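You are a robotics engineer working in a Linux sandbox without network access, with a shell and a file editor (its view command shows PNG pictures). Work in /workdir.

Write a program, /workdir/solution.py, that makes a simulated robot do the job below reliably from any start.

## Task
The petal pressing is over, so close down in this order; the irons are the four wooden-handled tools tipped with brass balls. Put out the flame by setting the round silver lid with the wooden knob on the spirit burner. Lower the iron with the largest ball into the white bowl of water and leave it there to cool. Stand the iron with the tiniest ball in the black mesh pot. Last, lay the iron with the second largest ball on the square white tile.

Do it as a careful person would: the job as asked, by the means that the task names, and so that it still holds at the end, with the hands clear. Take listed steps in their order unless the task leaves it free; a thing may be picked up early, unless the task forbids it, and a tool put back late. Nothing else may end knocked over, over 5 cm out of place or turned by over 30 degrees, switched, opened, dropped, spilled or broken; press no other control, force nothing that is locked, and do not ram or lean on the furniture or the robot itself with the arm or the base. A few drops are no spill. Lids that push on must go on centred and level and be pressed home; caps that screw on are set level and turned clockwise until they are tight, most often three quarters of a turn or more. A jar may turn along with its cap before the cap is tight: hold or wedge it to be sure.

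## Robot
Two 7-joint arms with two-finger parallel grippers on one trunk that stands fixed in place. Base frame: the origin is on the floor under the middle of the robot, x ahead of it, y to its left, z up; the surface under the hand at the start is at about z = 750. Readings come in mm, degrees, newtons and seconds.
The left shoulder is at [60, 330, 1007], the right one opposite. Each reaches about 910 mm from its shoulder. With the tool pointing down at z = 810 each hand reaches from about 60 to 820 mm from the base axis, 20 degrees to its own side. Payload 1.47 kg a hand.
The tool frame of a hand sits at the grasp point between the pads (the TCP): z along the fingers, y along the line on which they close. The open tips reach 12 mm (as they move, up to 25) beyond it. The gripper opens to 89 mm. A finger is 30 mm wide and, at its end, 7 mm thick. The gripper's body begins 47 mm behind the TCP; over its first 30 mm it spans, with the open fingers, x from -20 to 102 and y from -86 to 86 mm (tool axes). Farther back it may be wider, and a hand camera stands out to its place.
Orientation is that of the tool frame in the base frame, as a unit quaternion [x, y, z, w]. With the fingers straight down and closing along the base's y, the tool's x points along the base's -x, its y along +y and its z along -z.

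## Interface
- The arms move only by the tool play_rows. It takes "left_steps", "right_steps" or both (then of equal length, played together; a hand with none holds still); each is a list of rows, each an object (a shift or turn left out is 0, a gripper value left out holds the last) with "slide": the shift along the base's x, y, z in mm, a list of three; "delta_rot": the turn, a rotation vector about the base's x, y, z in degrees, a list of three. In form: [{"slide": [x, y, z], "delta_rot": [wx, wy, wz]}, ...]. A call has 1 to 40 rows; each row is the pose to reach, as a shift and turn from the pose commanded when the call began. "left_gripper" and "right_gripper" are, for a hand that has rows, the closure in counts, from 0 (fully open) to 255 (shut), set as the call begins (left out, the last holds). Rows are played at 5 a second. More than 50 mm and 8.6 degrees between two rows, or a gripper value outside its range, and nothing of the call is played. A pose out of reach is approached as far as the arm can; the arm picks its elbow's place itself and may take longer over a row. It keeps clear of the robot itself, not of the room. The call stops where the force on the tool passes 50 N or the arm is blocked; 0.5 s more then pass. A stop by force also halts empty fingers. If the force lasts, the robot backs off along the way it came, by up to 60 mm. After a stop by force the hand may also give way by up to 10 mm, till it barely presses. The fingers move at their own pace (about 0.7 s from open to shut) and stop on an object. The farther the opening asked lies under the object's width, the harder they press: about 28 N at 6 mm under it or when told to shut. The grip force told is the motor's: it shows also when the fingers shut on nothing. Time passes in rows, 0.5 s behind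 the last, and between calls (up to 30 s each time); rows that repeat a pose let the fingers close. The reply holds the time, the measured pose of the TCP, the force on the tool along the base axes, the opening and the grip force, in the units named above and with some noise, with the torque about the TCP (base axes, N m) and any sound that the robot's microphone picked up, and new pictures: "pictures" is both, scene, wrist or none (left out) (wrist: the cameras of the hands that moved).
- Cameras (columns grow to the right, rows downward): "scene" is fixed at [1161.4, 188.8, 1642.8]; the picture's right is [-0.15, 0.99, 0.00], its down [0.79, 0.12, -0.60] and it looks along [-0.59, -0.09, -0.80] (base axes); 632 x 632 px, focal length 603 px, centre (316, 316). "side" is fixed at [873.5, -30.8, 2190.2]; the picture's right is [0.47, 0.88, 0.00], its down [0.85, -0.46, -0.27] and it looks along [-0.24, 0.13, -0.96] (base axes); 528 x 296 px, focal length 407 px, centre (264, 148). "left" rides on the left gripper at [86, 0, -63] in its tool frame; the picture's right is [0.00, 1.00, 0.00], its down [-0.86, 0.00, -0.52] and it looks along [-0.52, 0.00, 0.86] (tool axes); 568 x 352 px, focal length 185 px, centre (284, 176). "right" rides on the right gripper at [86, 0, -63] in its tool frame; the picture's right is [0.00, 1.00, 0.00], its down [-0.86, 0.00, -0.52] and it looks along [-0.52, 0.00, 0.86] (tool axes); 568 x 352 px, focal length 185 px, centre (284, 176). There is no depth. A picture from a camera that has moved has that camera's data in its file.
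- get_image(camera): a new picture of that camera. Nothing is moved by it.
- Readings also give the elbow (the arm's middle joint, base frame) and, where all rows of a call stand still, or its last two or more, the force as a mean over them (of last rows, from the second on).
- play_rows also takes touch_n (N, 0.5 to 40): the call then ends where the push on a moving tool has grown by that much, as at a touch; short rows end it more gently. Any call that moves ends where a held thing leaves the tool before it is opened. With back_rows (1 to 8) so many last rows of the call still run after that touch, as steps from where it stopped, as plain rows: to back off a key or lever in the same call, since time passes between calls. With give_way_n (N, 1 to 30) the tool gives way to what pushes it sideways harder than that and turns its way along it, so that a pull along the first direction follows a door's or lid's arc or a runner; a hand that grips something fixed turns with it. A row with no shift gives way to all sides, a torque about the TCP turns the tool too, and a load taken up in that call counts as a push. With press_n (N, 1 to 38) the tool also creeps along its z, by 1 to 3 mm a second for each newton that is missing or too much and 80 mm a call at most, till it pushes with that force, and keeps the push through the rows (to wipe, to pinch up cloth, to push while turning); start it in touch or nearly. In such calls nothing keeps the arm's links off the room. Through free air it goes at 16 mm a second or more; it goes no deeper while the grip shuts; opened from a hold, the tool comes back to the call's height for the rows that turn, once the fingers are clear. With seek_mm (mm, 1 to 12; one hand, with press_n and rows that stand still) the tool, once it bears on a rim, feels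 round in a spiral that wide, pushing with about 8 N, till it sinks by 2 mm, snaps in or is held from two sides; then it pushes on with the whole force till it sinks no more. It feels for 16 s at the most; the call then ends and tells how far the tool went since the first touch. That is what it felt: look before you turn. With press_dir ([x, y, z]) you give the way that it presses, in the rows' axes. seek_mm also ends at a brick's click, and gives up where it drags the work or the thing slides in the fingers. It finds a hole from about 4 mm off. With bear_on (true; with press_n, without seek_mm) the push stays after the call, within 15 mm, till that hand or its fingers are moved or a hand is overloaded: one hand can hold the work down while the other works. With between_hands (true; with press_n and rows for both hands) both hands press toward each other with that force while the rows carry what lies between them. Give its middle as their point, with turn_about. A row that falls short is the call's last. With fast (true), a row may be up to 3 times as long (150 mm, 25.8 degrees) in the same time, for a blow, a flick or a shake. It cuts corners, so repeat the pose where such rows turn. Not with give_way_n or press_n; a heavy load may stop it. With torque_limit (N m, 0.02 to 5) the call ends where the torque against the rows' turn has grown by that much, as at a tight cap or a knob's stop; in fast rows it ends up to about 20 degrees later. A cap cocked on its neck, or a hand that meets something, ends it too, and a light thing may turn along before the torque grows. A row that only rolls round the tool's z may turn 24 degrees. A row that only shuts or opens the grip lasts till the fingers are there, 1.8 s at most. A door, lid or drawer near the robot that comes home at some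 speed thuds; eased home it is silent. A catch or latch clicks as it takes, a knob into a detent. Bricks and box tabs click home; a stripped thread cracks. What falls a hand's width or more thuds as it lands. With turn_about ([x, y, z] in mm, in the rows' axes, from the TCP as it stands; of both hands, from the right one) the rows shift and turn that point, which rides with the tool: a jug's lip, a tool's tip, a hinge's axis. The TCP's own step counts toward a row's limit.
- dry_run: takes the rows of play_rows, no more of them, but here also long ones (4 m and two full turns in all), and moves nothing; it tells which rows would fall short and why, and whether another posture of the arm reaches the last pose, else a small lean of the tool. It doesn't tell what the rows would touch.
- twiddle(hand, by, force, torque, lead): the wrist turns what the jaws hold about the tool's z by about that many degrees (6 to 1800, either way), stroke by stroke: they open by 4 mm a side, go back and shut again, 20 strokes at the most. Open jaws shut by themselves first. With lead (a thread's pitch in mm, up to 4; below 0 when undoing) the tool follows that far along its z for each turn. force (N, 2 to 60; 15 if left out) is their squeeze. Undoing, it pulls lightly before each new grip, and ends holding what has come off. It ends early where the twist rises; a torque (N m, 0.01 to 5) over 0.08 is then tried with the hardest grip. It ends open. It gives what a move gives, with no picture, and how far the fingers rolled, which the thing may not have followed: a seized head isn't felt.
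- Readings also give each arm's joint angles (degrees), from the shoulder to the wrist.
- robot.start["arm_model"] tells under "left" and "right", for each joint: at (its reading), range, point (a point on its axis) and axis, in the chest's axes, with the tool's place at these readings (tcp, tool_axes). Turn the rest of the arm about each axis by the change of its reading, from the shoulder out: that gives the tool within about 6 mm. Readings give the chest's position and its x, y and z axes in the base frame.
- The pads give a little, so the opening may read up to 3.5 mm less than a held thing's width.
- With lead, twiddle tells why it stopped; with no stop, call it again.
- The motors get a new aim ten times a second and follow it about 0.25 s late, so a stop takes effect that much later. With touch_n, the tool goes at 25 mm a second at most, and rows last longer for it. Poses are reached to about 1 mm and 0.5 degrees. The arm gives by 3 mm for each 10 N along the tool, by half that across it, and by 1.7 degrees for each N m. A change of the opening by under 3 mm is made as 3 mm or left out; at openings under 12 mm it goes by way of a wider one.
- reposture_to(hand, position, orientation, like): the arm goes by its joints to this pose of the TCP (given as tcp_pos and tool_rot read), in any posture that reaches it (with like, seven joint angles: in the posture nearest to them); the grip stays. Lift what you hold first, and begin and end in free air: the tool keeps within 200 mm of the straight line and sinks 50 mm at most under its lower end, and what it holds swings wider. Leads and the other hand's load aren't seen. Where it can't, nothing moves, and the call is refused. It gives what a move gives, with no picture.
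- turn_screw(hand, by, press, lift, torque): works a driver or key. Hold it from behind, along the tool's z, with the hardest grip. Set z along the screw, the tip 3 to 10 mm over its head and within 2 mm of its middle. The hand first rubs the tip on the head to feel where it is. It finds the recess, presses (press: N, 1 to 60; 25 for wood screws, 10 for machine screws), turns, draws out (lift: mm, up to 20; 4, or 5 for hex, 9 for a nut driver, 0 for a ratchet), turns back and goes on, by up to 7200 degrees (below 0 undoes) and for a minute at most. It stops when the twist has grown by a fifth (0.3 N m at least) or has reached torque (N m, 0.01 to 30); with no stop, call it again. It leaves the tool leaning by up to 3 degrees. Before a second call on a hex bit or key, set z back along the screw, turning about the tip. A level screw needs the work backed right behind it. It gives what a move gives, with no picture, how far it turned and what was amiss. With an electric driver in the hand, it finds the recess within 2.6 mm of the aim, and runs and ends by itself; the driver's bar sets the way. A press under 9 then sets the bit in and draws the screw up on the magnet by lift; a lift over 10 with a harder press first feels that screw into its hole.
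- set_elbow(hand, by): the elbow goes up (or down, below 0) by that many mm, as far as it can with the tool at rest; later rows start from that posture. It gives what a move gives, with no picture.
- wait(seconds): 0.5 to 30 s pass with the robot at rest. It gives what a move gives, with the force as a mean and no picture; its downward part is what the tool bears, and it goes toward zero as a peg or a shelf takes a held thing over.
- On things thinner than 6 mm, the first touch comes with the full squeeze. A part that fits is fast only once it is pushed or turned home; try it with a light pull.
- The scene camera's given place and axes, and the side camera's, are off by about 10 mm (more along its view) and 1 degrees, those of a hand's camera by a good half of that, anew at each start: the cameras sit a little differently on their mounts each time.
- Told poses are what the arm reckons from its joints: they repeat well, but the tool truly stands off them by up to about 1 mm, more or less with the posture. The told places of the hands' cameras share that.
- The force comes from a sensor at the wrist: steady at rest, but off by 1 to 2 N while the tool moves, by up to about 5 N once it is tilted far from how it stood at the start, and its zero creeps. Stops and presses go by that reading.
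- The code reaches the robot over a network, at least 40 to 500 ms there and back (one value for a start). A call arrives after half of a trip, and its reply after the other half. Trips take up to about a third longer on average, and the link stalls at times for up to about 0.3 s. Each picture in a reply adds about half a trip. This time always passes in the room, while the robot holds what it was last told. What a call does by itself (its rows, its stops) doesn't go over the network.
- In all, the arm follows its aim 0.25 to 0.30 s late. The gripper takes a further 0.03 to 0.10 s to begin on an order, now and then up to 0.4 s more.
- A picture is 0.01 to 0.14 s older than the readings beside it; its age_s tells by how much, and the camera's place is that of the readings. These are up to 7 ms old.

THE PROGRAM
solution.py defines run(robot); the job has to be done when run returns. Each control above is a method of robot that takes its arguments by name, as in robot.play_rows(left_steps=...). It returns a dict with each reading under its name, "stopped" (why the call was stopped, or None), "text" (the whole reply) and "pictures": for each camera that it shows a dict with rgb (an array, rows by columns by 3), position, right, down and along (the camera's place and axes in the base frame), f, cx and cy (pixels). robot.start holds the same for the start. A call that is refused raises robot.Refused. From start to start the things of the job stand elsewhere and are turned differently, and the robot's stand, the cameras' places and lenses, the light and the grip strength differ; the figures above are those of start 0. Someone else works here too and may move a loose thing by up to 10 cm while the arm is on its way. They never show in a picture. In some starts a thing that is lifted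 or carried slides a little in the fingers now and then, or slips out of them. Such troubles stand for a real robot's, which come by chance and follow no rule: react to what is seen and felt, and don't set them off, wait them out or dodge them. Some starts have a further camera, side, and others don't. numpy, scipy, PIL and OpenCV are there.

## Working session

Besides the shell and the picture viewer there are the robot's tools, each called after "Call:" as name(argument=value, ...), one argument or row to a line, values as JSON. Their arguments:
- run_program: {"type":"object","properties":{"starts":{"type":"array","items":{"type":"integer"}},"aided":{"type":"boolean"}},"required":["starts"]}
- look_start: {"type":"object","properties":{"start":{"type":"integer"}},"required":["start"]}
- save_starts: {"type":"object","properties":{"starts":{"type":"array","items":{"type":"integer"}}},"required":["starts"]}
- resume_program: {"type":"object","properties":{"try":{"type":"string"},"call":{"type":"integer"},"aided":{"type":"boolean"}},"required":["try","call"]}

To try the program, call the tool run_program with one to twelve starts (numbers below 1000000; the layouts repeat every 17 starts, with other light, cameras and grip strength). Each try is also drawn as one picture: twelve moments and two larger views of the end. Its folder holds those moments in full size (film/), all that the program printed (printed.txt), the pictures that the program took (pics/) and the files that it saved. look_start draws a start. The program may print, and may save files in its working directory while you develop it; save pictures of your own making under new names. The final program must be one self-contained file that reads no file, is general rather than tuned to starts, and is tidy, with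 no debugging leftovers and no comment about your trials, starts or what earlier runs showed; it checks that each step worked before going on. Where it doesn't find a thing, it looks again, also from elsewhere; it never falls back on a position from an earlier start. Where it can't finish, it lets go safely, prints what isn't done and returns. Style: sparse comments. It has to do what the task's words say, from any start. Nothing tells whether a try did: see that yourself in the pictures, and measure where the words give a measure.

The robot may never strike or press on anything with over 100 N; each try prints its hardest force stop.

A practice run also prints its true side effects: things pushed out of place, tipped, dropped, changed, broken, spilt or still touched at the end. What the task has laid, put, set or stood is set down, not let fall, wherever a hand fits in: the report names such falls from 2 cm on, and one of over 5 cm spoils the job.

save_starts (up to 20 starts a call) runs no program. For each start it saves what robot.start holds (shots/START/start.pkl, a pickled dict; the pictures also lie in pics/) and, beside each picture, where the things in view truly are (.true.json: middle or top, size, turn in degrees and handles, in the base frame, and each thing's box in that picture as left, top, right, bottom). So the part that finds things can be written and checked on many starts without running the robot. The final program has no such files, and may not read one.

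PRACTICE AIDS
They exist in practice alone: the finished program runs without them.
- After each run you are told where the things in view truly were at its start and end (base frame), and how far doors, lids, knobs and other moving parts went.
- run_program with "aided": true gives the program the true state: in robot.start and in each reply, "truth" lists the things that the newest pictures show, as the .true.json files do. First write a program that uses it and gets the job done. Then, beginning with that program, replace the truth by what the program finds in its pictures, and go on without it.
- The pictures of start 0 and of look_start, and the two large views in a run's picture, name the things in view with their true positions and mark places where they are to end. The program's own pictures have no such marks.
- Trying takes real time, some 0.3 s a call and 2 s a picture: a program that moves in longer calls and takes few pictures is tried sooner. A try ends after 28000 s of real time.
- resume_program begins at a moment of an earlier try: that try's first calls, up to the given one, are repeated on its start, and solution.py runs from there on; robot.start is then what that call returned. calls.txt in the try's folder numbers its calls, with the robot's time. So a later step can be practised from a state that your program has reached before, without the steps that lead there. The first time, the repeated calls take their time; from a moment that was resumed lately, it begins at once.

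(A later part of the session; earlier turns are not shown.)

Call:
run_program(
  starts=[700200,700201,700202,700203,700204,700205,700206,700207,700208,700209,700210,700211],
)

```text
start 700200: the program ran to its end; ended at 223 s after 188 calls; force stops 0; side effects: none; picture: runs/019_start700200/film.png
truly, at the start (base frame, mm): snuffer lid middle [371.0, 4.0, 769.0], turned 96.0 degrees; spirit burner middle [451.0, -210.0, 776.0], turned 116.0 degrees; large ball iron middle [326.0, -123.0, 770.0], turned 134.0 degrees; water bowl middle [491.0, -13.0, 778.0], turned 93.0 degrees; tiny ball iron middle [276.0, 177.0, 763.0], turned 95.0 degrees; pen pot middle [800.0, 191.0, 799.0], turned 76.0 degrees; medium ball iron middle [330.0, 173.0, 764.0], turned 97.0 degrees; ceramic tile top [480.0, 171.0, 758.0], turned 96.0 degrees; dial middle [355.0, 334.0, 798.0], turned to 0.0 degrees (shut 0.0, open 355.0); ceramic tile middle [480.0, 171.0, 754.0], turned 96.0 degrees; kitchen timer middle [355.0, 334.0, 767.0], turned 96.0 degrees; sponge middle [458.0, 334.0, 766.0]; silk petal middle [533.0, -250.0, 757.0], its own corners [[555.0, -261.0, 758.0], [556.0, -236.0, 757.0], [514.0, -233.0, 757.0], [520.0, -279.0, 760.0]], 100% lying open; glass board middle [437.0, -337.0, 753.0], turned 96.0 degrees; silk petal middle [539.0, -281.0, 756.0], its own corners [[558.0, -294.0, 756.0], [557.0, -261.0, 756.0], [525.0, -264.0, 757.0], [514.0, -299.0, 757.0]], 100% lying open; silk petal middle [405.0, -435.0, 798.0], its own corners [[429.0, -453.0, 797.0], [424.0, -410.0, 799.0], [388.0, -401.0, 801.0], [390.0, -466.0, 797.0]], 100% lying open
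truly, at the end (base frame, mm): snuffer lid middle [453.0, -212.0, 801.0], turned 95.0 degrees; spirit burner middle [453.0, -210.0, 776.0], turned 116.0 degrees; large ball iron middle [439.0, -65.0, 822.0], turned -135.0 degrees; water bowl middle [491.0, -13.0, 778.0], turned 93.0 degrees; tiny ball iron middle [799.0, 213.0, 843.0], turned 96.0 degrees; pen pot middle [800.0, 191.0, 799.0], turned 76.0 degrees; medium ball iron middle [482.0, 169.0, 772.0], turned 141.0 degrees; ceramic tile top [480.0, 171.0, 758.0], turned 96.0 degrees; silk petal middle [405.0, -435.0, 798.0], its own corners [[429.0, -453.0, 797.0], [424.0, -410.0, 799.0], [388.0, -401.0, 801.0], [390.0, -466.0, 797.0]], 100% lying open; pressing cushion middle [388.0, -410.0, 775.0]; dial middle [355.0, 334.0, 798.0], turned to 0.0 degrees (shut 0.0, open 355.0); kitchen timer middle [355.0, 334.0, 767.0], turned 96.0 degrees; sponge middle [458.0, 334.0, 766.0]; glass board middle [437.0, -337.0, 753.0], turned 96.0 degrees; silk petal middle [508.0, -381.0, 757.0], its own corners [[527.0, -399.0, 758.0], [518.0, -358.0, 758.0], [487.0, -360.0, 758.0], [490.0, -411.0, 756.0]], 100% lying open; cupped petal middle [441.0, -623.0, 762.0], its own corners [[468.0, -637.0, 765.0], [457.0, -591.0, 764.0], [417.0, -614.0, 762.0], [419.0, -635.0, 772.0]], 96% lying open
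truly, parts that move: dial turns from 0 (shut) to 355 (open) degrees: 0 at the start, 0 to 0 on the way, 0 at the end; lighter trigger slides from 0 (shut) to 8 (open) mm: -0 at the start, -0 to -0 on the way, -0 at the end
Done.

start 700201: the program ran to its end; ended at 294 s after 191 calls; force stops 0; side effects: none; picture: runs/019_start700201/film.png
truly, at the start (base frame, mm): snuffer lid middle [389.0, 48.0, 769.0], turned 87.0 degrees; spirit burner middle [437.0, -175.0, 776.0], turned 107.0 degrees; large ball iron middle [326.0, -70.0, 770.0], turned 125.0 degrees; water bowl middle [537.0, -4.0, 778.0], turned 87.0 degrees; tiny ball iron middle [321.0, 233.0, 763.0], turned 87.0 degrees; pen pot middle [782.0, -135.0, 799.0], turned 67.0 degrees; medium ball iron middle [374.0, 222.0, 764.0], turned 88.0 degrees; ceramic tile top [521.0, 197.0, 758.0], turned 87.0 degrees; silk petal middle [512.0, -226.0, 757.0], its own corners [[532.0, -241.0, 758.0], [536.0, -215.0, 757.0], [496.0, -207.0, 757.0], [495.0, -254.0, 760.0]], 100% lying open; silk petal middle [513.0, -258.0, 756.0], its own corners [[530.0, -274.0, 756.0], [534.0, -241.0, 756.0], [502.0, -239.0, 757.0], [486.0, -272.0, 757.0]], 100% lying open; silk petal middle [538.0, -269.0, 759.0], its own corners [[553.0, -289.0, 757.0], [559.0, -252.0, 757.0], [514.0, -257.0, 761.0], [522.0, -286.0, 757.0]], 100% lying open; silk petal middle [539.0, -273.0, 756.0], its own corners [[556.0, -295.0, 756.0], [561.0, -252.0, 756.0], [519.0, -253.0, 757.0], [518.0, -290.0, 756.0]], 100% lying open; small ball iron middle [578.0, -185.0, 763.0], turned 93.0 degrees; glass board middle [404.0, -298.0, 753.0], turned 87.0 degrees; silk petal middle [495.0, -337.0, 758.0], its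 own corners [[510.0, -359.0, 758.0], [511.0, -315.0, 759.0], [465.0, -326.0, 757.0], [477.0, -358.0, 757.0]], 100% lying open; silk petal middle [358.0, -391.0, 798.0], its own corners [[379.0, -412.0, 797.0], [381.0, -369.0, 799.0], [346.0, -354.0, 801.0], [338.0, -419.0, 797.0]], 100% lying open
truly, at the end (base frame, mm): snuffer lid middle [437.0, -174.0, 801.0], turned 89.0 degrees; spirit burner middle [438.0, -175.0, 776.0], turned 107.0 degrees; large ball iron middle [466.0, -21.0, 821.0], turned -166.0 degrees; water bowl middle [537.0, -4.0, 778.0], turned 87.0 degrees; tiny ball iron middle [785.0, -113.0, 844.0], turned 80.0 degrees; pen pot middle [782.0, -135.0, 799.0], turned 67.0 degrees; medium ball iron middle [519.0, 196.0, 772.0], turned 42.0 degrees; ceramic tile top [521.0, 197.0, 758.0], turned 87.0 degrees; silk petal middle [358.0, -391.0, 798.0], its own corners [[379.0, -412.0, 797.0], [381.0, -369.0, 799.0], [346.0, -354.0, 801.0], [338.0, -419.0, 797.0]], 100% lying open; dial middle [422.0, 377.0, 798.0], turned to 0.0 degrees (shut 0.0, open 355.0); pressing cushion middle [344.0, -363.0, 775.0]; kitchen timer middle [422.0, 377.0, 767.0], turned 87.0 degrees; cupped petal middle [366.0, -582.0, 762.0], its own corners [[391.0, -600.0, 765.0], [386.0, -553.0, 764.0], [344.0, -570.0, 762.0], [342.0, -591.0, 772.0]], 96% lying open; cupped petal middle [388.0, -588.0, 757.0], its own corners [[402.0, -607.0, 762.0], [401.0, -555.0, 766.0], [369.0, -572.0, 756.0], [364.0, -608.0, 759.0]], 100% lying open; cupped petal middle [383.0, -596.0, 757.0], its own corners [[397.0, -617.0, 766.0], [408.0, -564.0, 768.0], [367.0, -578.0, 754.0], [363.0, -611.0, 761.0]], 100% lying open; cupped petal middle [381.0, -603.0, 759.0], its own corners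 [[387.0, -631.0, 771.0], [399.0, -574.0, 760.0], [364.0, -587.0, 754.0], [368.0, -622.0, 765.0]], 100% lying open
truly, parts that move: dial turns from 0 (shut) to 355 (open) degrees: 0 at the start, 0 to 0 on the way, 0 at the end; lighter trigger slides from 0 (shut) to 8 (open) mm: -0 at the start, -0 to -0 on the way, -0 at the end
Done.

start 700202: the program ran to its end; ended at 228 s after 183 calls; force stops 0; side effects: none; picture: runs/019_start700202/film.png
truly, at the start (base frame, mm): snuffer lid middle [354.0, -49.0, 769.0], turned 87.0 degrees; spirit burner middle [399.0, -273.0, 776.0], turned 107.0 degrees; large ball iron middle [289.0, -166.0, 770.0], turned 124.0 degrees; water bowl middle [501.0, -102.0, 778.0], turned 87.0 degrees; tiny ball iron middle [288.0, 137.0, 763.0], turned 86.0 degrees; pen pot middle [865.0, -182.0, 799.0], turned 113.0 degrees; medium ball iron middle [340.0, 125.0, 764.0], turned 88.0 degrees; ceramic tile top [488.0, 99.0, 758.0], turned 87.0 degrees; dial middle [390.0, 280.0, 798.0], turned to 0.0 degrees (shut 0.0, open 355.0); silk petal middle [474.0, -324.0, 757.0], its own corners [[493.0, -339.0, 758.0], [498.0, -314.0, 757.0], [458.0, -305.0, 757.0], [456.0, -352.0, 760.0]], 100% lying open; ceramic tile middle [488.0, 99.0, 754.0], turned 87.0 degrees; silk petal middle [474.0, -356.0, 756.0], its own corners [[492.0, -373.0, 756.0], [495.0, -339.0, 756.0], [463.0, -338.0, 757.0], [447.0, -370.0, 757.0]], 100% lying open; small ball iron middle [540.0, -285.0, 763.0], turned 92.0 degrees; kitchen timer middle [390.0, 280.0, 767.0], turned 87.0 degrees; silk petal middle [499.0, -368.0, 759.0], its own corners [[514.0, -388.0, 757.0], [521.0, -351.0, 757.0], [476.0, -355.0, 761.0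], [483.0, -385.0, 757.0]], 100% lying open; glass board middle [365.0, -395.0, 753.0], turned 87.0 degrees
truly, at the end (base frame, mm): snuffer lid middle [398.0, -274.0, 801.0], turned 88.0 degrees; spirit burner middle [400.0, -272.0, 776.0], turned 107.0 degrees; large ball iron middle [429.0, -119.0, 822.0], turned -166.0 degrees; water bowl middle [501.0, -102.0, 778.0], turned 87.0 degrees; tiny ball iron middle [867.0, -167.0, 835.0], turned 93.0 degrees; pen pot middle [864.0, -183.0, 799.0], turned 113.0 degrees; medium ball iron middle [489.0, 98.0, 772.0], turned 132.0 degrees; ceramic tile top [488.0, 99.0, 758.0], turned 87.0 degrees; silk petal middle [318.0, -488.0, 798.0], its own corners [[339.0, -508.0, 797.0], [341.0, -465.0, 799.0], [306.0, -451.0, 801.0], [298.0, -516.0, 797.0]], 100% lying open; pressing cushion middle [305.0, -459.0, 775.0]; silk petal middle [428.0, -450.0, 757.0], its own corners [[444.0, -471.0, 758.0], [442.0, -429.0, 758.0], [411.0, -427.0, 758.0], [406.0, -477.0, 756.0]], 100% lying open; silk petal middle [452.0, -447.0, 757.0], its own corners [[467.0, -469.0, 757.0], [472.0, -431.0, 757.0], [428.0, -422.0, 756.0], [436.0, -463.0, 756.0]], 100% lying open; silk petal middle [456.0, -435.0, 758.0], its own corners [[471.0, -457.0, 758.0], [471.0, -414.0, 759.0], [425.0, -424.0, 757.0], [437.0, -456.0, 757.0]], 100% lying open; dial middle [390.0, 280.0, 798.0], turned to 0.0 degrees (shut 0.0, open 355.0); glass board middle [365.0, -395.0, 753.0], turned 87.0 degrees; silk petal middle [478.0, -442.0, 756.0], its own corners [[492.0, -466.0, 757.0], [497.0, -424.0, 757.0], [446.0, -425.0, 756.0], [460.0, -462.0, 756.0]], 100% lying open
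truly, parts that move: dial turns from 0 (shut) to 355 (open) degrees: 0 at the start, 0 to 0 on the way, 0 at the end; lighter trigger slides from 0 (shut) to 8 (open) mm: -0 at the start, -0 to -0 on the way, -0 at the end
Done.

start 700203: the program ran to its end; ended at 213 s after 181 calls; force stops 0; side effects: none; picture: runs/019_start700203/film.png
truly, at the start (base frame, mm): snuffer lid middle [405.0, 74.0, 769.0], turned 87.0 degrees; spirit burner middle [451.0, -149.0, 776.0], turned 107.0 degrees; large ball iron middle [340.0, -44.0, 770.0], turned 125.0 degrees; water bowl middle [552.0, 22.0, 778.0], turned 87.0 degrees; tiny ball iron middle [337.0, 260.0, 763.0], turned 86.0 degrees; pen pot middle [797.0, -181.0, 799.0], turned -78.0 degrees; medium ball iron middle [390.0, 248.0, 764.0], turned 88.0 degrees; ceramic tile top [537.0, 223.0, 758.0], turned 87.0 degrees; silk petal middle [371.0, -365.0, 798.0], its own corners [[392.0, -386.0, 797.0], [394.0, -343.0, 799.0], [359.0, -328.0, 801.0], [351.0, -393.0, 797.0]], 100% lying open; glass board middle [417.0, -272.0, 753.0], turned 87.0 degrees; pressing cushion middle [358.0, -337.0, 775.0]; silk petal middle [526.0, -201.0, 757.0], its own corners [[546.0, -216.0, 758.0], [550.0, -190.0, 757.0], [510.0, -181.0, 757.0], [509.0, -228.0, 760.0]], 100% lying open; silk petal middle [527.0, -232.0, 756.0], its own corners [[544.0, -249.0, 756.0], [548.0, -215.0, 756.0], [515.0, -214.0, 757.0], [500.0, -247.0, 757.0]], 100% lying open; silk petal middle [551.0, -244.0, 759.0], its own corners [[567.0, -264.0, 757.0], [573.0, -227.0, 757.0], [528.0, -232.0, 761.0], [535.0, -261.0, 757.0]], 100% lying open; silk petal middle [481.0, -327.0, 757.0], its own corners [[498.0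, -347.0, 758.0], [494.0, -305.0, 758.0], [464.0, -303.0, 758.0], [459.0, -354.0, 756.0]], 100% lying open; silk petal middle [508.0, -311.0, 758.0], its own corners [[524.0, -333.0, 758.0], [524.0, -290.0, 759.0], [478.0, -300.0, 757.0], [490.0, -332.0, 757.0]], 100% lying open
truly, at the end (base frame, mm): snuffer lid middle [449.0, -150.0, 801.0], turned 87.0 degrees; spirit burner middle [452.0, -149.0, 776.0], turned 107.0 degrees; large ball iron middle [481.0, 4.0, 821.0], turned -165.0 degrees; water bowl middle [552.0, 22.0, 778.0], turned 87.0 degrees; tiny ball iron middle [783.0, -164.0, 843.0], turned 131.0 degrees; pen pot middle [797.0, -181.0, 799.0], turned -78.0 degrees; medium ball iron middle [539.0, 221.0, 772.0], turned 132.0 degrees; ceramic tile top [537.0, 223.0, 758.0], turned 87.0 degrees; dial middle [439.0, 403.0, 798.0], turned to 0.0 degrees (shut 0.0, open 355.0); silk petal middle [371.0, -365.0, 798.0], its own corners [[392.0, -386.0, 797.0], [394.0, -343.0, 799.0], [359.0, -328.0, 801.0], [351.0, -393.0, 797.0]], 100% lying open; kitchen timer middle [439.0, 403.0, 767.0], turned 87.0 degrees; cupped petal middle [378.0, -556.0, 762.0], its own corners [[403.0, -574.0, 765.0], [398.0, -527.0, 764.0], [356.0, -544.0, 762.0], [354.0, -565.0, 772.0]], 96% lying open; pressing cushion middle [358.0, -337.0, 775.0]; cupped petal middle [400.0, -562.0, 757.0], its own corners [[414.0, -581.0, 762.0], [414.0, -529.0, 766.0], [381.0, -545.0, 756.0], [376.0, -582.0, 759.0]], 100% lying open; cupped petal middle [395.0, -570.0, 757.0], its own corners [[409.0, -591.0, 766.0], [421.0, -538.0, 768.0], [379.0, -552.0, 754.0], [375.0, -585.0, 761.0]], 100% lying open; cupped petal middle [393.0, -577.0, 759.0], its own corners [[399.0, -605.0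, 771.0], [411.0, -548.0, 760.0], [376.0, -561.0, 754.0], [380.0, -595.0, 765.0]], 100% lying open
truly, parts that move: dial turns from 0 (shut) to 355 (open) degrees: 0 at the start, 0 to 0 on the way, 0 at the end; lighter trigger slides from 0 (shut) to 8 (open) mm: -0 at the start, -0 to -0 on the way, -0 at the end
Done.

start 700204: the program ran to its end; ended at 249 s after 233 calls; force stops 0; side effects: none; picture: runs/019_start700204/film.png
truly, at the start (base frame, mm): snuffer lid middle [386.0, 14.0, 769.0], turned 87.0 degrees; spirit burner middle [431.0, -210.0, 776.0], turned 107.0 degrees; large ball iron middle [321.0, -104.0, 770.0], turned 125.0 degrees; water bowl middle [533.0, -39.0, 778.0], turned 87.0 degrees; tiny ball iron middle [319.0, 200.0, 763.0], turned 86.0 degrees; pen pot middle [898.0, 87.0, 799.0], turned 74.0 degrees; medium ball iron middle [372.0, 188.0, 764.0], turned 88.0 degrees; ceramic tile top [519.0, 162.0, 758.0], turned 87.0 degrees; dial middle [421.0, 343.0, 798.0], turned to 0.0 degrees (shut 0.0, open 355.0); kitchen timer middle [421.0, 343.0, 767.0], turned 87.0 degrees; ceramic tile middle [519.0, 162.0, 754.0], turned 87.0 degrees; sponge middle [523.0, 327.0, 766.0]; silk petal middle [506.0, -261.0, 757.0], its own corners [[525.0, -276.0, 758.0], [530.0, -251.0, 757.0], [490.0, -242.0, 757.0], [488.0, -289.0, 760.0]], 100% lying open; glass board middle [397.0, -332.0, 753.0], turned 87.0 degrees; silk petal middle [506.0, -293.0, 756.0], its own corners [[524.0, -310.0, 756.0], [527.0, -276.0, 756.0], [495.0, -275.0, 757.0], [479.0, -307.0, 757.0]], 100% lying open; small ball iron middle [572.0, -221.0, 763.0], turned 92.0 degrees
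truly, at the end (base frame, mm): snuffer lid middle [430.0, -209.0, 801.0], turned 87.0 degrees; spirit burner middle [431.0, -210.0, 776.0], turned 107.0 degrees; large ball iron middle [461.0, -55.0, 821.0], turned -166.0 degrees; water bowl middle [533.0, -39.0, 778.0], turned 87.0 degrees; tiny ball iron middle [893.0, 108.0, 843.0], turned 104.0 degrees; pen pot middle [898.0, 87.0, 799.0], turned 74.0 degrees; medium ball iron middle [520.0, 161.0, 772.0], turned 133.0 degrees; ceramic tile top [519.0, 162.0, 758.0], turned 87.0 degrees; silk petal middle [350.0, -425.0, 798.0], its own corners [[371.0, -446.0, 797.0], [373.0, -403.0, 799.0], [339.0, -388.0, 801.0], [330.0, -453.0, 797.0]], 100% lying open; dial middle [421.0, 343.0, 798.0], turned to 0.0 degrees (shut 0.0, open 355.0); pressing cushion middle [337.0, -397.0, 775.0]; kitchen timer middle [421.0, 343.0, 767.0], turned 87.0 degrees; silk petal middle [460.0, -387.0, 757.0], its own corners [[477.0, -408.0, 758.0], [474.0, -366.0, 758.0], [443.0, -364.0, 758.0], [438.0, -414.0, 756.0]], 100% lying open; cupped petal middle [357.0, -616.0, 762.0], its own corners [[381.0, -634.0, 765.0], [377.0, -587.0, 764.0], [334.0, -604.0, 762.0], [333.0, -625.0, 772.0]], 96% lying open; silk petal middle [485.0, -384.0, 757.0], its own corners [[500.0, -406.0, 757.0], [504.0, -368.0, 757.0], [460.0, -359.0, 756.0], [468.0, -400.0, 756.0]], 100% lying open; silk petal middle [488.0, -372.0, 758.0], its own corners [[503.0, -394.0, 758.0], [503.0, -351.0, 759.0], [458.0, -361.0, 757.0], [469.0, -393.0, 757.0]], 100% lying open
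truly, parts that move: dial turns from 0 (shut) to 355 (open) degrees: 0 at the start, 0 to 0 on the way, 0 at the end; lighter trigger slides from 0 (shut) to 8 (open) mm: -0 at the start, -0 to -0 on the way, -0 at the end
second largest iron onto the tile: the medium iron slipped out of the fingers
Done.

start 700205: the program ran to its end; ended at 206 s after 188 calls; force stops 0; side effects: none; picture: runs/019_start700205/film.png
truly, at the start (base frame, mm): snuffer lid middle [364.0, 9.0, 769.0], turned 87.0 degrees; spirit burner middle [411.0, -215.0, 776.0], turned 107.0 degrees; large ball iron middle [300.0, -109.0, 770.0], turned 125.0 degrees; water bowl middle [512.0, -44.0, 778.0], turned 87.0 degrees; tiny ball iron middle [297.0, 194.0, 763.0], turned 86.0 degrees; pen pot middle [775.0, 64.0, 799.0], turned -54.0 degrees; medium ball iron middle [349.0, 182.0, 764.0], turned 88.0 degrees; ceramic tile top [497.0, 157.0, 758.0], turned 87.0 degrees; dial middle [399.0, 337.0, 798.0], turned to 0.0 degrees (shut 0.0, open 355.0); ceramic tile middle [497.0, 157.0, 754.0], turned 87.0 degrees; kitchen timer middle [399.0, 337.0, 767.0], turned 87.0 degrees; sponge middle [500.0, 322.0, 766.0]; silk petal middle [486.0, -266.0, 757.0], its own corners [[505.0, -281.0, 758.0], [510.0, -256.0, 757.0], [470.0, -247.0, 757.0], [468.0, -294.0, 760.0]], 100% lying open; glass board middle [377.0, -338.0, 753.0], turned 87.0 degrees; silk petal middle [486.0, -298.0, 756.0], its own corners [[504.0, -315.0, 756.0], [507.0, -281.0, 756.0], [475.0, -280.0, 757.0], [459.0, -312.0, 757.0]], 100% lying open; small ball iron middle [552.0, -226.0, 763.0], turned 92.0 degrees
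truly, at the end (base frame, mm): snuffer lid middle [409.0, -215.0, 801.0], turned 89.0 degrees; spirit burner middle [411.0, -215.0, 776.0], turned 107.0 degrees; large ball iron middle [441.0, -62.0, 821.0], turned -165.0 degrees; water bowl middle [511.0, -44.0, 778.0], turned 87.0 degrees; tiny ball iron middle [786.0, 84.0, 843.0], turned 60.0 degrees; pen pot middle [776.0, 64.0, 799.0], turned -54.0 degrees; medium ball iron middle [498.0, 157.0, 772.0], turned 132.0 degrees; ceramic tile top [497.0, 157.0, 758.0], turned 87.0 degrees; silk petal middle [331.0, -430.0, 798.0], its own corners [[352.0, -451.0, 797.0], [354.0, -408.0, 799.0], [319.0, -394.0, 801.0], [311.0, -459.0, 797.0]], 100% lying open; dial middle [399.0, 337.0, 798.0], turned to 0.0 degrees (shut 0.0, open 355.0); pressing cushion middle [317.0, -402.0, 775.0]; silk petal middle [440.0, -392.0, 757.0], its own corners [[457.0, -413.0, 758.0], [454.0, -371.0, 758.0], [423.0, -369.0, 758.0], [419.0, -420.0, 756.0]], 100% lying open; kitchen timer middle [399.0, 337.0, 767.0], turned 87.0 degrees; silk petal middle [465.0, -389.0, 757.0], its own corners [[480.0, -411.0, 757.0], [484.0, -373.0, 757.0], [440.0, -364.0, 756.0], [448.0, -406.0, 756.0]], 100% lying open; silk petal middle [468.0, -377.0, 758.0], its own corners [[483.0, -399.0, 758.0], [484.0, -356.0, 759.0], [438.0, -366.0, 757.0], [449.0, -398.0, 757.0]], 100% lying open; glass board middle [377.0, -338.0, 753.0], turned 87.0 degrees
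truly, parts that move: dial turns from 0 (shut) to 355 (open) degrees: 0 at the start, 0 to 0 on the way, 0 at the end; lighter trigger slides from 0 (shut) to 8 (open) mm: -0 at the start, -0 to -0 on the way, -0 at the end
Done.

start 700206: the program ran to its end; ended at 213 s after 190 calls; force stops 0; side effects: none; picture: runs/019_start700206/film.png
truly, at the start (base frame, mm): snuffer lid middle [409.0, -58.0, 769.0], turned 88.0 degrees; spirit burner middle [457.0, -281.0, 776.0], turned 108.0 degrees; large ball iron middle [345.0, -176.0, 770.0], turned 125.0 degrees; water bowl middle [557.0, -109.0, 778.0], turned 88.0 degrees; tiny ball iron middle [340.0, 127.0, 763.0], turned 87.0 degrees; pen pot middle [878.0, -39.0, 799.0], turned -166.0 degrees; medium ball iron middle [393.0, 116.0, 764.0], turned 88.0 degrees; ceramic tile top [540.0, 92.0, 758.0], turned 88.0 degrees; dial middle [441.0, 271.0, 798.0], turned to 0.0 degrees (shut 0.0, open 355.0); silk petal middle [532.0, -332.0, 757.0], its own corners [[552.0, -347.0, 758.0], [556.0, -321.0, 757.0], [516.0, -313.0, 757.0], [515.0, -359.0, 760.0]], 100% lying open; glass board middle [424.0, -404.0, 753.0], turned 88.0 degrees; silk petal middle [533.0, -363.0, 756.0], its own corners [[550.0, -380.0, 756.0], [554.0, -346.0, 756.0], [522.0, -345.0, 757.0], [506.0, -378.0, 757.0]], 100% lying open; kitchen timer middle [441.0, 271.0, 767.0], turned 88.0 degrees; pressing cushion middle [365.0, -469.0, 775.0]; small ball iron middle [598.0, -291.0, 763.0], turned 93.0 degrees; silk petal middle [378.0, -497.0, 798.0], its own corners [[399.0, -517.0, 797.0], [401.0, -474.0, 799.0], [366.0, -460.0, 801.0], [358.0, -525.0, 797.0]], 100% lying open
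truly, at the end (base frame, mm): snuffer lid middle [454.0, -280.0, 801.0], turned 88.0 degrees; spirit burner middle [457.0, -281.0, 776.0], turned 108.0 degrees; large ball iron middle [485.0, -126.0, 822.0], turned -167.0 degrees; water bowl middle [557.0, -109.0, 778.0], turned 88.0 degrees; tiny ball iron middle [879.0, -17.0, 843.0], turned 84.0 degrees; pen pot middle [878.0, -39.0, 799.0], turned -166.0 degrees; medium ball iron middle [542.0, 91.0, 772.0], turned 133.0 degrees; ceramic tile top [540.0, 92.0, 758.0], turned 88.0 degrees; silk petal middle [378.0, -497.0, 798.0], its own corners [[399.0, -517.0, 797.0], [401.0, -474.0, 799.0], [366.0, -460.0, 801.0], [358.0, -525.0, 797.0]], 100% lying open; pressing cushion middle [365.0, -469.0, 775.0]; glass board middle [424.0, -404.0, 753.0], turned 88.0 degrees; silk petal middle [487.0, -458.0, 757.0], its own corners [[504.0, -478.0, 758.0], [501.0, -437.0, 758.0], [470.0, -435.0, 758.0], [466.0, -485.0, 756.0]], 100% lying open; dial middle [441.0, 271.0, 798.0], turned to 0.0 degrees (shut 0.0, open 355.0); silk petal middle [512.0, -455.0, 757.0], its own corners [[527.0, -477.0, 757.0], [531.0, -438.0, 757.0], [487.0, -430.0, 756.0], [496.0, -471.0, 756.0]], 100% lying open; silk petal middle [515.0, -443.0, 758.0], its own corners [[531.0, -464.0, 758.0], [531.0, -421.0, 759.0], [485.0, -432.0, 757.0], [497.0, -464.0, 757.0]], 100% lying open; silk petal middle [538.0, -449.0, 756.0], its own corners [[552.0, -473.0, 757.0], [556.0, -431.0, 757.0], [506.0, -433.0, 756.0], [519.0, -469.0, 756.0]], 100% lying open
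truly, parts that move: dial turns from 0 (shut) to 355 (open) degrees: 0 at the start, 0 to 0 on the way, 0 at the end; lighter trigger slides from 0 (shut) to 8 (open) mm: -0 at the start, -0 to -0 on the way, -0 at the end
Done.

start 700207: the program ran to its end; ended at 238 s after 183 calls; force stops 0; side effects: none; picture: runs/019_start700207/film.png
truly, at the start (base frame, mm): snuffer lid middle [336.0, 49.0, 769.0], turned 88.0 degrees; spirit burner middle [384.0, -174.0, 776.0], turned 108.0 degrees; large ball iron middle [272.0, -69.0, 770.0], turned 125.0 degrees; water bowl middle [469.0, -3.0, 778.0], turned 1.0 degrees; tiny ball iron middle [267.0, 234.0, 763.0], turned 87.0 degrees; pen pot middle [818.0, -170.0, 799.0], turned -166.0 degrees; medium ball iron middle [319.0, 223.0, 764.0], turned 88.0 degrees; ceramic tile top [467.0, 199.0, 758.0], turned 88.0 degrees; ceramic tile middle [467.0, 199.0, 754.0], turned 88.0 degrees; silk petal middle [459.0, -225.0, 757.0], its own corners [[479.0, -240.0, 758.0], [484.0, -214.0, 757.0], [443.0, -206.0, 757.0], [442.0, -252.0, 760.0]], 100% lying open; dial middle [367.0, 378.0, 798.0], turned to 0.0 degrees (shut 0.0, open 355.0); small ball iron middle [525.0, -184.0, 763.0], turned 93.0 degrees; silk petal middle [460.0, -256.0, 756.0], its own corners [[478.0, -273.0, 756.0], [481.0, -239.0, 756.0], [449.0, -238.0, 757.0], [433.0, -271.0, 757.0]], 100% lying open; silk petal middle [485.0, -268.0, 759.0], its own corners [[500.0, -288.0, 757.0], [507.0, -251.0, 757.0], [462.0, -256.0, 761.0], [469.0, -285.0, 757.0]], 100% lying open; glass board middle [351.0, -297.0, 753.0], turned 88.0 degrees; silk petal middle [487.0, -272.0, 756.0], its own corners [[503.0, -293.0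, 756.0], [508.0, -251.0, 756.0], [467.0, -251.0, 757.0], [466.0, -289.0, 756.0]], 100% lying open
truly, at the end (base frame, mm): snuffer lid middle [382.0, -173.0, 801.0], turned 89.0 degrees; spirit burner middle [384.0, -174.0, 776.0], turned 108.0 degrees; large ball iron middle [397.0, -21.0, 822.0], turned -165.0 degrees; water bowl middle [467.0, -3.0, 778.0], turned 1.0 degrees; tiny ball iron middle [802.0, -154.0, 842.0], turned 124.0 degrees; pen pot middle [818.0, -170.0, 799.0], turned -166.0 degrees; medium ball iron middle [469.0, 196.0, 772.0], turned 134.0 degrees; ceramic tile top [467.0, 199.0, 758.0], turned 88.0 degrees; dial middle [367.0, 378.0, 798.0], turned to 0.0 degrees (shut 0.0, open 355.0); silk petal middle [306.0, -390.0, 798.0], its own corners [[327.0, -411.0, 797.0], [329.0, -368.0, 799.0], [294.0, -354.0, 801.0], [286.0, -419.0, 797.0]], 100% lying open; kitchen timer middle [367.0, 378.0, 767.0], turned 88.0 degrees; pressing cushion middle [292.0, -362.0, 775.0]; sponge middle [469.0, 364.0, 766.0]; cupped petal middle [315.0, -581.0, 762.0], its own corners [[339.0, -599.0, 765.0], [335.0, -552.0, 764.0], [292.0, -569.0, 762.0], [291.0, -590.0, 772.0]], 96% lying open; silk petal middle [415.0, -351.0, 757.0], its own corners [[432.0, -371.0, 758.0], [429.0, -330.0, 758.0], [398.0, -328.0, 758.0], [394.0, -379.0, 756.0]], 100% lying open; cupped petal middle [336.0, -587.0, 757.0], its own corners [[350.0, -606.0, 762.0], [350.0, -554.0, 766.0], [317.0, -571.0, 756.0], [313.0, -607.0, 759.0]], 100% lying open
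truly, parts that move: dial turns from 0 (shut) to 355 (open) degrees: 0 at the start, 0 to 0 on the way, 0 at the end; lighter trigger slides from 0 (shut) to 8 (open) mm: -0 at the start, -0 to -0 on the way, -0 at the end
Done.

start 700208: the program ran to its end; ended at 224 s after 186 calls; force stops 0; side effects: none; picture: runs/019_start700208/film.png
truly, at the start (base frame, mm): snuffer lid middle [377.0, 25.0, 769.0], turned 85.0 degrees; spirit burner middle [415.0, -200.0, 776.0], turned 105.0 degrees; large ball iron middle [308.0, -90.0, 770.0], turned 123.0 degrees; water bowl middle [494.0, -10.0, 778.0], turned -85.0 degrees; tiny ball iron middle [317.0, 213.0, 763.0], turned 84.0 degrees; pen pot middle [754.0, -8.0, 799.0], turned 129.0 degrees; medium ball iron middle [369.0, 200.0, 764.0], turned 86.0 degrees; ceramic tile top [515.0, 169.0, 758.0], turned 85.0 degrees; dial middle [424.0, 352.0, 798.0], turned to 0.0 degrees (shut 0.0, open 355.0); silk petal middle [488.0, -254.0, 757.0], its own corners [[507.0, -270.0, 758.0], [512.0, -245.0, 757.0], [473.0, -234.0, 757.0], [469.0, -281.0, 760.0]], 100% lying open; glass board middle [377.0, -321.0, 753.0], turned 85.0 degrees; kitchen timer middle [424.0, 352.0, 767.0], turned 85.0 degrees; silk petal middle [487.0, -286.0, 756.0], its own corners [[504.0, -303.0, 756.0], [509.0, -270.0, 756.0], [477.0, -267.0, 757.0], [460.0, -299.0, 757.0]], 100% lying open; ceramic tile middle [515.0, 169.0, 754.0], turned 85.0 degrees; silk petal middle [327.0, -412.0, 798.0], its own corners [[347.0, -434.0, 797.0], [350.0, -391.0, 799.0], [316.0, -375.0, 801.0], [306.0, -440.0, 797.0]], 100% lying open; pressing cushion middle [314.0, -384.0, 775.0]
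truly, at the end (base frame, mm): snuffer lid middle [416.0, -200.0, 801.0], turned 84.0 degrees; spirit burner middle [415.0, -200.0, 776.0], turned 105.0 degrees; large ball iron middle [429.0, -44.0, 822.0], turned -152.0 degrees; water bowl middle [494.0, -10.0, 778.0], turned -85.0 degrees; tiny ball iron middle [773.0, 4.0, 842.0], turned 34.0 degrees; pen pot middle [755.0, -8.0, 799.0], turned 129.0 degrees; medium ball iron middle [517.0, 167.0, 772.0], turned 130.0 degrees; ceramic tile top [515.0, 169.0, 758.0], turned 85.0 degrees; silk petal middle [327.0, -412.0, 798.0], its own corners [[347.0, -434.0, 797.0], [350.0, -391.0, 799.0], [316.0, -375.0, 801.0], [306.0, -440.0, 797.0]], 100% lying open; dial middle [424.0, 352.0, 798.0], turned to 0.0 degrees (shut 0.0, open 355.0); pressing cushion middle [314.0, -384.0, 775.0]; kitchen timer middle [424.0, 352.0, 767.0], turned 85.0 degrees; silk petal middle [438.0, -378.0, 757.0], its own corners [[454.0, -399.0, 758.0], [452.0, -357.0, 758.0], [421.0, -354.0, 758.0], [415.0, -405.0, 756.0]], 100% lying open; silk petal middle [462.0, -376.0, 757.0], its own corners [[476.0, -399.0, 757.0], [482.0, -360.0, 757.0], [439.0, -350.0, 756.0], [445.0, -392.0, 756.0]], 100% lying open; cupped petal middle [327.0, -603.0, 762.0], its own corners [[350.0, -622.0, 765.0], [348.0, -575.0, 764.0], [305.0, -590.0, 762.0], [302.0, -611.0, 772.0]], 96% lying open; silk petal middle [466.0, -364.0, 758.0], its own corners [[480.0, -386.0, 758.0], [482.0, -343.0, 759.0], [436.0, -352.0, 757.0], [447.0, -384.0, 757.0]], 100% lying open
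truly, parts that move: dial turns from 0 (shut) to 355 (open) degrees: 0 at the start, 0 to 0 on the way, 0 at the end; lighter trigger slides from 0 (shut) to 8 (open) mm: -0 at the start, -0 to -0 on the way, -0 at the end
Done.

start 700209: the program ran to its end; ended at 232 s after 213 calls; force stops 0; side effects: none; picture: runs/019_start700209/film.png
truly, at the start (base frame, mm): snuffer lid middle [313.0, 79.0, 769.0], turned 90.0 degrees; spirit burner middle [369.0, -142.0, 776.0], turned 110.0 degrees; large ball iron middle [254.0, -41.0, 770.0], turned 127.0 degrees; water bowl middle [462.0, 34.0, 778.0], turned 90.0 degrees; tiny ball iron middle [237.0, 261.0, 763.0], turned 89.0 degrees; pen pot middle [758.0, -10.0, 799.0], turned 25.0 degrees; medium ball iron middle [290.0, 252.0, 764.0], turned 91.0 degrees; ceramic tile top [438.0, 234.0, 758.0], turned 90.0 degrees; silk petal middle [447.0, -190.0, 757.0], its own corners [[467.0, -204.0, 758.0], [470.0, -178.0, 757.0], [430.0, -171.0, 757.0], [430.0, -218.0, 760.0]], 100% lying open; small ball iron middle [511.0, -147.0, 763.0], turned 95.0 degrees; silk petal middle [449.0, -221.0, 756.0], its own corners [[467.0, -237.0, 756.0], [469.0, -203.0, 756.0], [437.0, -204.0, 757.0], [422.0, -237.0, 757.0]], 100% lying open; dial middle [332.0, 409.0, 798.0], turned to 0.0 degrees (shut 0.0, open 355.0); ceramic tile middle [438.0, 234.0, 754.0], turned 90.0 degrees; silk petal middle [474.0, -232.0, 759.0], its own corners [[490.0, -251.0, 757.0], [495.0, -214.0, 757.0], [450.0, -221.0, 761.0], [458.0, -250.0, 757.0]], 100% lying open; silk petal middle [476.0, -236.0, 756.0], its own corners [[493.0, -257.0, 756.0], [496.0, -214.0, 756.0], [455.0, -216.0, 757.0], [455.0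, -253.0, 756.0]], 100% lying open; glass board middle [341.0, -266.0, 753.0], turned 90.0 degrees
truly, at the end (base frame, mm): snuffer lid middle [367.0, -142.0, 801.0], turned 93.0 degrees; spirit burner middle [370.0, -142.0, 776.0], turned 110.0 degrees; large ball iron middle [397.0, -4.0, 821.0], turned -150.0 degrees; water bowl middle [460.0, 32.0, 778.0], turned 90.0 degrees; tiny ball iron middle [773.0, -4.0, 834.0], turned 34.0 degrees; pen pot middle [758.0, -10.0, 799.0], turned 25.0 degrees; medium ball iron middle [440.0, 234.0, 772.0], turned 135.0 degrees; ceramic tile top [438.0, 234.0, 758.0], turned 90.0 degrees; dial middle [332.0, 409.0, 798.0], turned to 0.0 degrees (shut 0.0, open 355.0); silk petal middle [299.0, -361.0, 798.0], its own corners [[321.0, -381.0, 797.0], [321.0, -338.0, 799.0], [286.0, -325.0, 801.0], [281.0, -390.0, 797.0]], 100% lying open; kitchen timer middle [332.0, 409.0, 767.0], turned 90.0 degrees; sponge middle [434.0, 399.0, 766.0]; cupped petal middle [315.0, -552.0, 762.0], its own corners [[341.0, -568.0, 765.0], [334.0, -521.0, 764.0], [292.0, -540.0, 762.0], [292.0, -561.0, 772.0]], 96% lying open; cupped petal middle [337.0, -557.0, 757.0], its own corners [[352.0, -575.0, 762.0], [349.0, -523.0, 766.0], [317.0, -541.0, 756.0], [314.0, -578.0, 759.0]], 100% lying open; cupped petal middle [333.0, -565.0, 757.0], its own corners [[347.0, -585.0, 766.0], [357.0, -532.0, 768.0], [316.0, -548.0, 754.0], [313.0, -580.0, 761.0]], 100% lying open; silk tab middle [446.0, -535.0, 753.0], its own corners [[452.0, -541.0, 752.0], [456.0, -531.0, 753.0], [440.0, -528.0, 753.0], [437.0, -538.0, 752.0]], 100% lying open
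truly, parts that move: dial turns from 0 (shut) to 355 (open) degrees: 0 at the start, 0 to 0 on the way, 0 at the end; lighter trigger slides from 0 (shut) to 8 (open) mm: -0 at the start, -0 to -0 on the way, -0 at the end
largest iron into the bowl: the large iron slipped out of the fingers
Done.

start 700210: the program ran to its end; ended at 241 s after 189 calls; force stops 0; side effects: none; picture: runs/019_start700210/film.png
truly, at the start (base frame, mm): snuffer lid middle [328.0, -70.0, 769.0], turned 88.0 degrees; spirit burner middle [376.0, -293.0, 776.0], turned 108.0 degrees; large ball iron middle [264.0, -188.0, 770.0], turned 125.0 degrees; water bowl middle [476.0, -122.0, 778.0], turned 88.0 degrees; tiny ball iron middle [259.0, 115.0, 763.0], turned 87.0 degrees; pen pot middle [808.0, -147.0, 799.0], turned 81.0 degrees; medium ball iron middle [312.0, 104.0, 764.0], turned 88.0 degrees; ceramic tile top [459.0, 79.0, 758.0], turned 88.0 degrees; silk petal middle [451.0, -344.0, 757.0], its own corners [[470.0, -359.0, 758.0], [475.0, -334.0, 757.0], [435.0, -325.0, 757.0], [434.0, -372.0, 760.0]], 100% lying open; silk petal middle [452.0, -376.0, 756.0], its own corners [[469.0, -392.0, 756.0], [472.0, -359.0, 756.0], [440.0, -357.0, 757.0], [425.0, -390.0, 757.0]], 100% lying open; small ball iron middle [517.0, -303.0, 763.0], turned 93.0 degrees; ceramic tile middle [459.0, 79.0, 754.0], turned 88.0 degrees; glass board middle [343.0, -416.0, 753.0], turned 88.0 degrees; dial middle [360.0, 259.0, 798.0], turned to 0.0 degrees (shut 0.0, open 355.0); silk petal middle [476.0, -387.0, 759.0], its own corners [[492.0, -407.0, 757.0], [498.0, -370.0, 757.0], [453.0, -375.0, 761.0], [460.0, -405.0, 757.0]], 100% lying open; silk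 petal middle [478.0, -391.0, 756.0], its own corners [[495.0, -413.0, 756.0], [499.0, -370.0, 756.0], [458.0, -371.0, 757.0], [457.0, -408.0, 756.0]], 100% lying open
truly, at the end (base frame, mm): snuffer lid middle [373.0, -295.0, 801.0], turned 89.0 degrees; spirit burner middle [375.0, -292.0, 776.0], turned 108.0 degrees; large ball iron middle [404.0, -140.0, 822.0], turned -166.0 degrees; water bowl middle [475.0, -122.0, 778.0], turned 88.0 degrees; tiny ball iron middle [818.0, -135.0, 834.0], turned 54.0 degrees; pen pot middle [808.0, -147.0, 799.0], turned 81.0 degrees; medium ball iron middle [459.0, 79.0, 773.0], turned 133.0 degrees; ceramic tile top [459.0, 79.0, 758.0], turned 88.0 degrees; silk petal middle [297.0, -509.0, 798.0], its own corners [[318.0, -530.0, 797.0], [320.0, -487.0, 799.0], [285.0, -473.0, 801.0], [277.0, -538.0, 797.0]], 100% lying open; pressing cushion middle [283.0, -481.0, 775.0]; silk petal middle [406.0, -471.0, 757.0], its own corners [[423.0, -491.0, 758.0], [420.0, -449.0, 758.0], [389.0, -447.0, 758.0], [385.0, -498.0, 756.0]], 100% lying open; silk petal middle [434.0, -455.0, 758.0], its own corners [[449.0, -477.0, 758.0], [449.0, -433.0, 759.0], [404.0, -444.0, 757.0], [416.0, -476.0, 757.0]], 100% lying open; silk petal middle [431.0, -467.0, 757.0], its own corners [[446.0, -489.0, 757.0], [450.0, -450.0, 757.0], [406.0, -442.0, 756.0], [415.0, -484.0, 756.0]], 100% lying open; silk petal middle [457.0, -461.0, 756.0], its own corners [[470.0, -485.0, 757.0], [475.0, -443.0, 757.0], [425.0, -445.0, 756.0], [438.0, -482.0, 756.0]], 100% lying open; glass board middle [343.0, -416.0, 753.0], turned 88.0 degrees; silk petal middle [476.0, -387.0, 759.0], its own corners [[492.0, -407.0, 757.0], [498.0, -370.0, 757.0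], [453.0, -375.0, 761.0], [460.0, -405.0, 757.0]], 100% lying open
truly, parts that move: dial turns from 0 (shut) to 355 (open) degrees: 0 at the start, 0 to 0 on the way, 0 at the end; lighter trigger slides from 0 (shut) to 8 (open) mm: -0 at the start, -0 to -0 on the way, -0 at the end
Done.

start 700211: the program ran to its end; ended at 248 s after 223 calls; force stops 0; side effects: none; picture: runs/019_start700211/film.png
truly, at the start (base frame, mm): snuffer lid middle [372.0, -19.0, 769.0], turned 93.0 degrees; spirit burner middle [440.0, -237.0, 776.0], turned 113.0 degrees; large ball iron middle [319.0, -143.0, 770.0], turned 130.0 degrees; water bowl middle [524.0, -57.0, 778.0], turned 93.0 degrees; tiny ball iron middle [288.0, 159.0, 763.0], turned 92.0 degrees; pen pot middle [850.0, -21.0, 799.0], turned 129.0 degrees; medium ball iron middle [341.0, 153.0, 764.0], turned 93.0 degrees; ceramic tile top [490.0, 141.0, 758.0], turned 93.0 degrees; silk petal middle [519.0, -281.0, 757.0], its own corners [[540.0, -294.0, 758.0], [542.0, -269.0, 757.0], [501.0, -264.0, 757.0], [504.0, -310.0, 760.0]], 100% lying open; glass board middle [417.0, -362.0, 753.0], turned 93.0 degrees; silk petal middle [522.0, -313.0, 756.0], its own corners [[541.0, -328.0, 756.0], [542.0, -294.0, 756.0], [510.0, -296.0, 757.0], [497.0, -330.0, 757.0]], 100% lying open; dial middle [376.0, 311.0, 798.0], turned to 0.0 degrees (shut 0.0, open 355.0); silk petal middle [548.0, -322.0, 759.0], its own corners [[565.0, -341.0, 757.0], [568.0, -303.0, 757.0], [524.0, -312.0, 761.0], [534.0, -341.0, 757.0]], 100% lying open; silk petal middle [380.0, -459.0, 798.0], its own corners [[403.0, -478.0, 797.0], [401.0, -435.0, 799.0], [365.0, -424.0, 801.0], [363.0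, -489.0, 797.0]], 100% lying open; small ball iron middle [581.0, -235.0, 763.0], turned 98.0 degrees; silk petal middle [550.0, -326.0, 756.0], its own corners [[568.0, -346.0, 756.0], [570.0, -303.0, 756.0], [528.0, -307.0, 757.0], [530.0, -344.0, 756.0]], 100% lying open
truly, at the end (base frame, mm): snuffer lid middle [444.0, -236.0, 801.0], turned 98.0 degrees; spirit burner middle [442.0, -237.0, 776.0], turned 112.0 degrees; large ball iron middle [460.0, -93.0, 822.0], turned -151.0 degrees; water bowl middle [524.0, -57.0, 778.0], turned 93.0 degrees; tiny ball iron middle [839.0, -2.0, 844.0], turned 120.0 degrees; pen pot middle [850.0, -21.0, 799.0], turned 129.0 degrees; medium ball iron middle [491.0, 140.0, 772.0], turned 138.0 degrees; ceramic tile top [490.0, 141.0, 758.0], turned 93.0 degrees; silk petal middle [380.0, -459.0, 798.0], its own corners [[403.0, -478.0, 797.0], [401.0, -435.0, 799.0], [365.0, -424.0, 801.0], [363.0, -489.0, 797.0]], 100% lying open; pressing cushion middle [364.0, -433.0, 775.0]; dial middle [376.0, 311.0, 798.0], turned to 0.0 degrees (shut 0.0, open 355.0); silk petal middle [486.0, -411.0, 757.0], its own corners [[504.0, -430.0, 758.0], [497.0, -388.0, 758.0], [466.0, -389.0, 758.0], [466.0, -440.0, 756.0]], 100% lying open; glass board middle [417.0, -362.0, 753.0], turned 93.0 degrees; kitchen timer middle [376.0, 311.0, 767.0], turned 93.0 degrees; silk petal middle [510.0, -406.0, 757.0], its own corners [[527.0, -426.0, 757.0], [527.0, -387.0, 757.0], [483.0, -383.0, 756.0], [495.0, -423.0, 756.0]], 100% lying open; silk petal middle [512.0, -393.0, 758.0], its own corners [[529.0, -414.0, 758.0], [525.0, -370.0, 759.0], [481.0, -385.0, 757.0], [495.0, -416.0, 757.0]], 100% lying open
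truly, parts that move: dial turns from 0 (shut) to 355 (open) degrees: 0 at the start, 0 to 0 on the way, 0 at the end; lighter trigger slides from 0 (shut) to 8 (open) mm: -0 at the start, -0 to -0 on the way, -0 at the end
lid on the burner: the lid slipped out of the fingers
Done.
```

```bash
cd /workdir && md5sum solution.py final_v2.py && wc -l solution.py && cat endcheck.py && ls runs | tail -15 && ls runs/019_start700200 runs/019_start700200/film && for d in runs/019_*; do echo == $d; cat $d/printed.txt; done
```

```text
ee0a05736549613fd56ba3e736638048  solution.py
ee0a05736549613fd56ba3e736638048  final_v2.py
1548 solution.py
import glob, json, numpy as np, cv2, sys
G = {1048:[(385,-173),(469,-2),(818,-170),(467,199)],2049:[(411,-215),(511,-45),(775,64),(497,157)],3050:[(452,-149),(552,22),(797,-181),(537,223)],
4051:[(437,-175),(537,-4),(782,-134),(521,198)],5052:[(402,-180),(495,-5),(737,119),(471,195)],6053:[(434,-233),(510,-50),(801,167),(468,147)],
7054:[(401,-160),(496,14),(902,40),(475,214)],8055:[(376,-293),(475,-122),(808,-147),(459,79)],9056:[(416,-200),(494,-10),(755,-8),(515,169)],
10057:[(457,-280),(557,-109),(878,-38),(540,92)],11058:[(432,-210),(533,-39),(898,87),(519,162)],12059:[(400,-273),(501,-102),(865,-182),(488,99)]}
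Z=[805,800,830,765]; R=[65,130,120,135]; S=170
rows=[]
for s,g in G.items():
    fs=sorted(f for f in glob.glob(f'runs/014_start{s}/pics/*.json') if 'left' in f or 'right' in f)
    tiles=[]
    for (x,y),z,r in zip(g,Z,R):
        t=np.zeros((S,S,3),np.uint8)
        for f in fs[::-1]:
            c=json.load(open(f)); d=np.array([x,y,z])-c['position']; w=d@c['along']
            if w<40: continue
            u,v=d@c['right']/w*c['f']+c['cx'], d@c['down']/w*c['f']+c['cy']
            if 40<u<528 and 15<v<215 and np.linalg.norm(d)<(300 if r<100 else 420):
                k=S/2/(r/w*c['f'])
                t=cv2.warpAffine(cv2.imread(f[:-4]+'png'),np.array([[k,0,S/2-k*u],[0,k,S/2-k*v]]),(S,S),flags=cv2.INTER_CUBIC)
                cv2.putText(t,f"{s} #{f.split('/')[-1][:3]}",(2,12),0,0.4,(0,255,255),1); break
        tiles.append(t)
    rows.append(np.hstack(tiles))
cv2.imwrite('v/end014.png',np.vstack([np.hstack(rows[i:i+2]) for i in range(0,12,2)]))
017_start400110
017_start400111
018_start678907
019_start700200
019_start700201
019_start700202
019_start700203
019_start700204
019_start700205
019_start700206
019_start700207
019_start700208
019_start700209
019_start700210
019_start700211
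runs/019_start700200:
calls.txt
film
film.png
pics
printed.txt
solution.py

runs/019_start700200/film:
00_0s.png
01_28s.png
02_54s.png
03_79s.png
04_86s.png
05_111s.png
06_113s.png
07_138s.png
08_154s.png
09_194s.png
10_209s.png
11_223s.png
== runs/019_start700200
Done.
== runs/019_start700201
Done.
== runs/019_start700202
Done.
== runs/019_start700203
Done.
== runs/019_start700204
second largest iron onto the tile: the medium iron slipped out of the fingers
Done.
== runs/019_start700205
Done.
== runs/019_start700206
Done.
== runs/019_start700207
Done.
== runs/019_start700208
Done.
== runs/019_start700209
largest iron into the bowl: the large iron slipped out of the fingers
Done.
== runs/019_start700210
Done.
== runs/019_start700211
lid on the burner: the lid slipped out of the fingers
Done.
```

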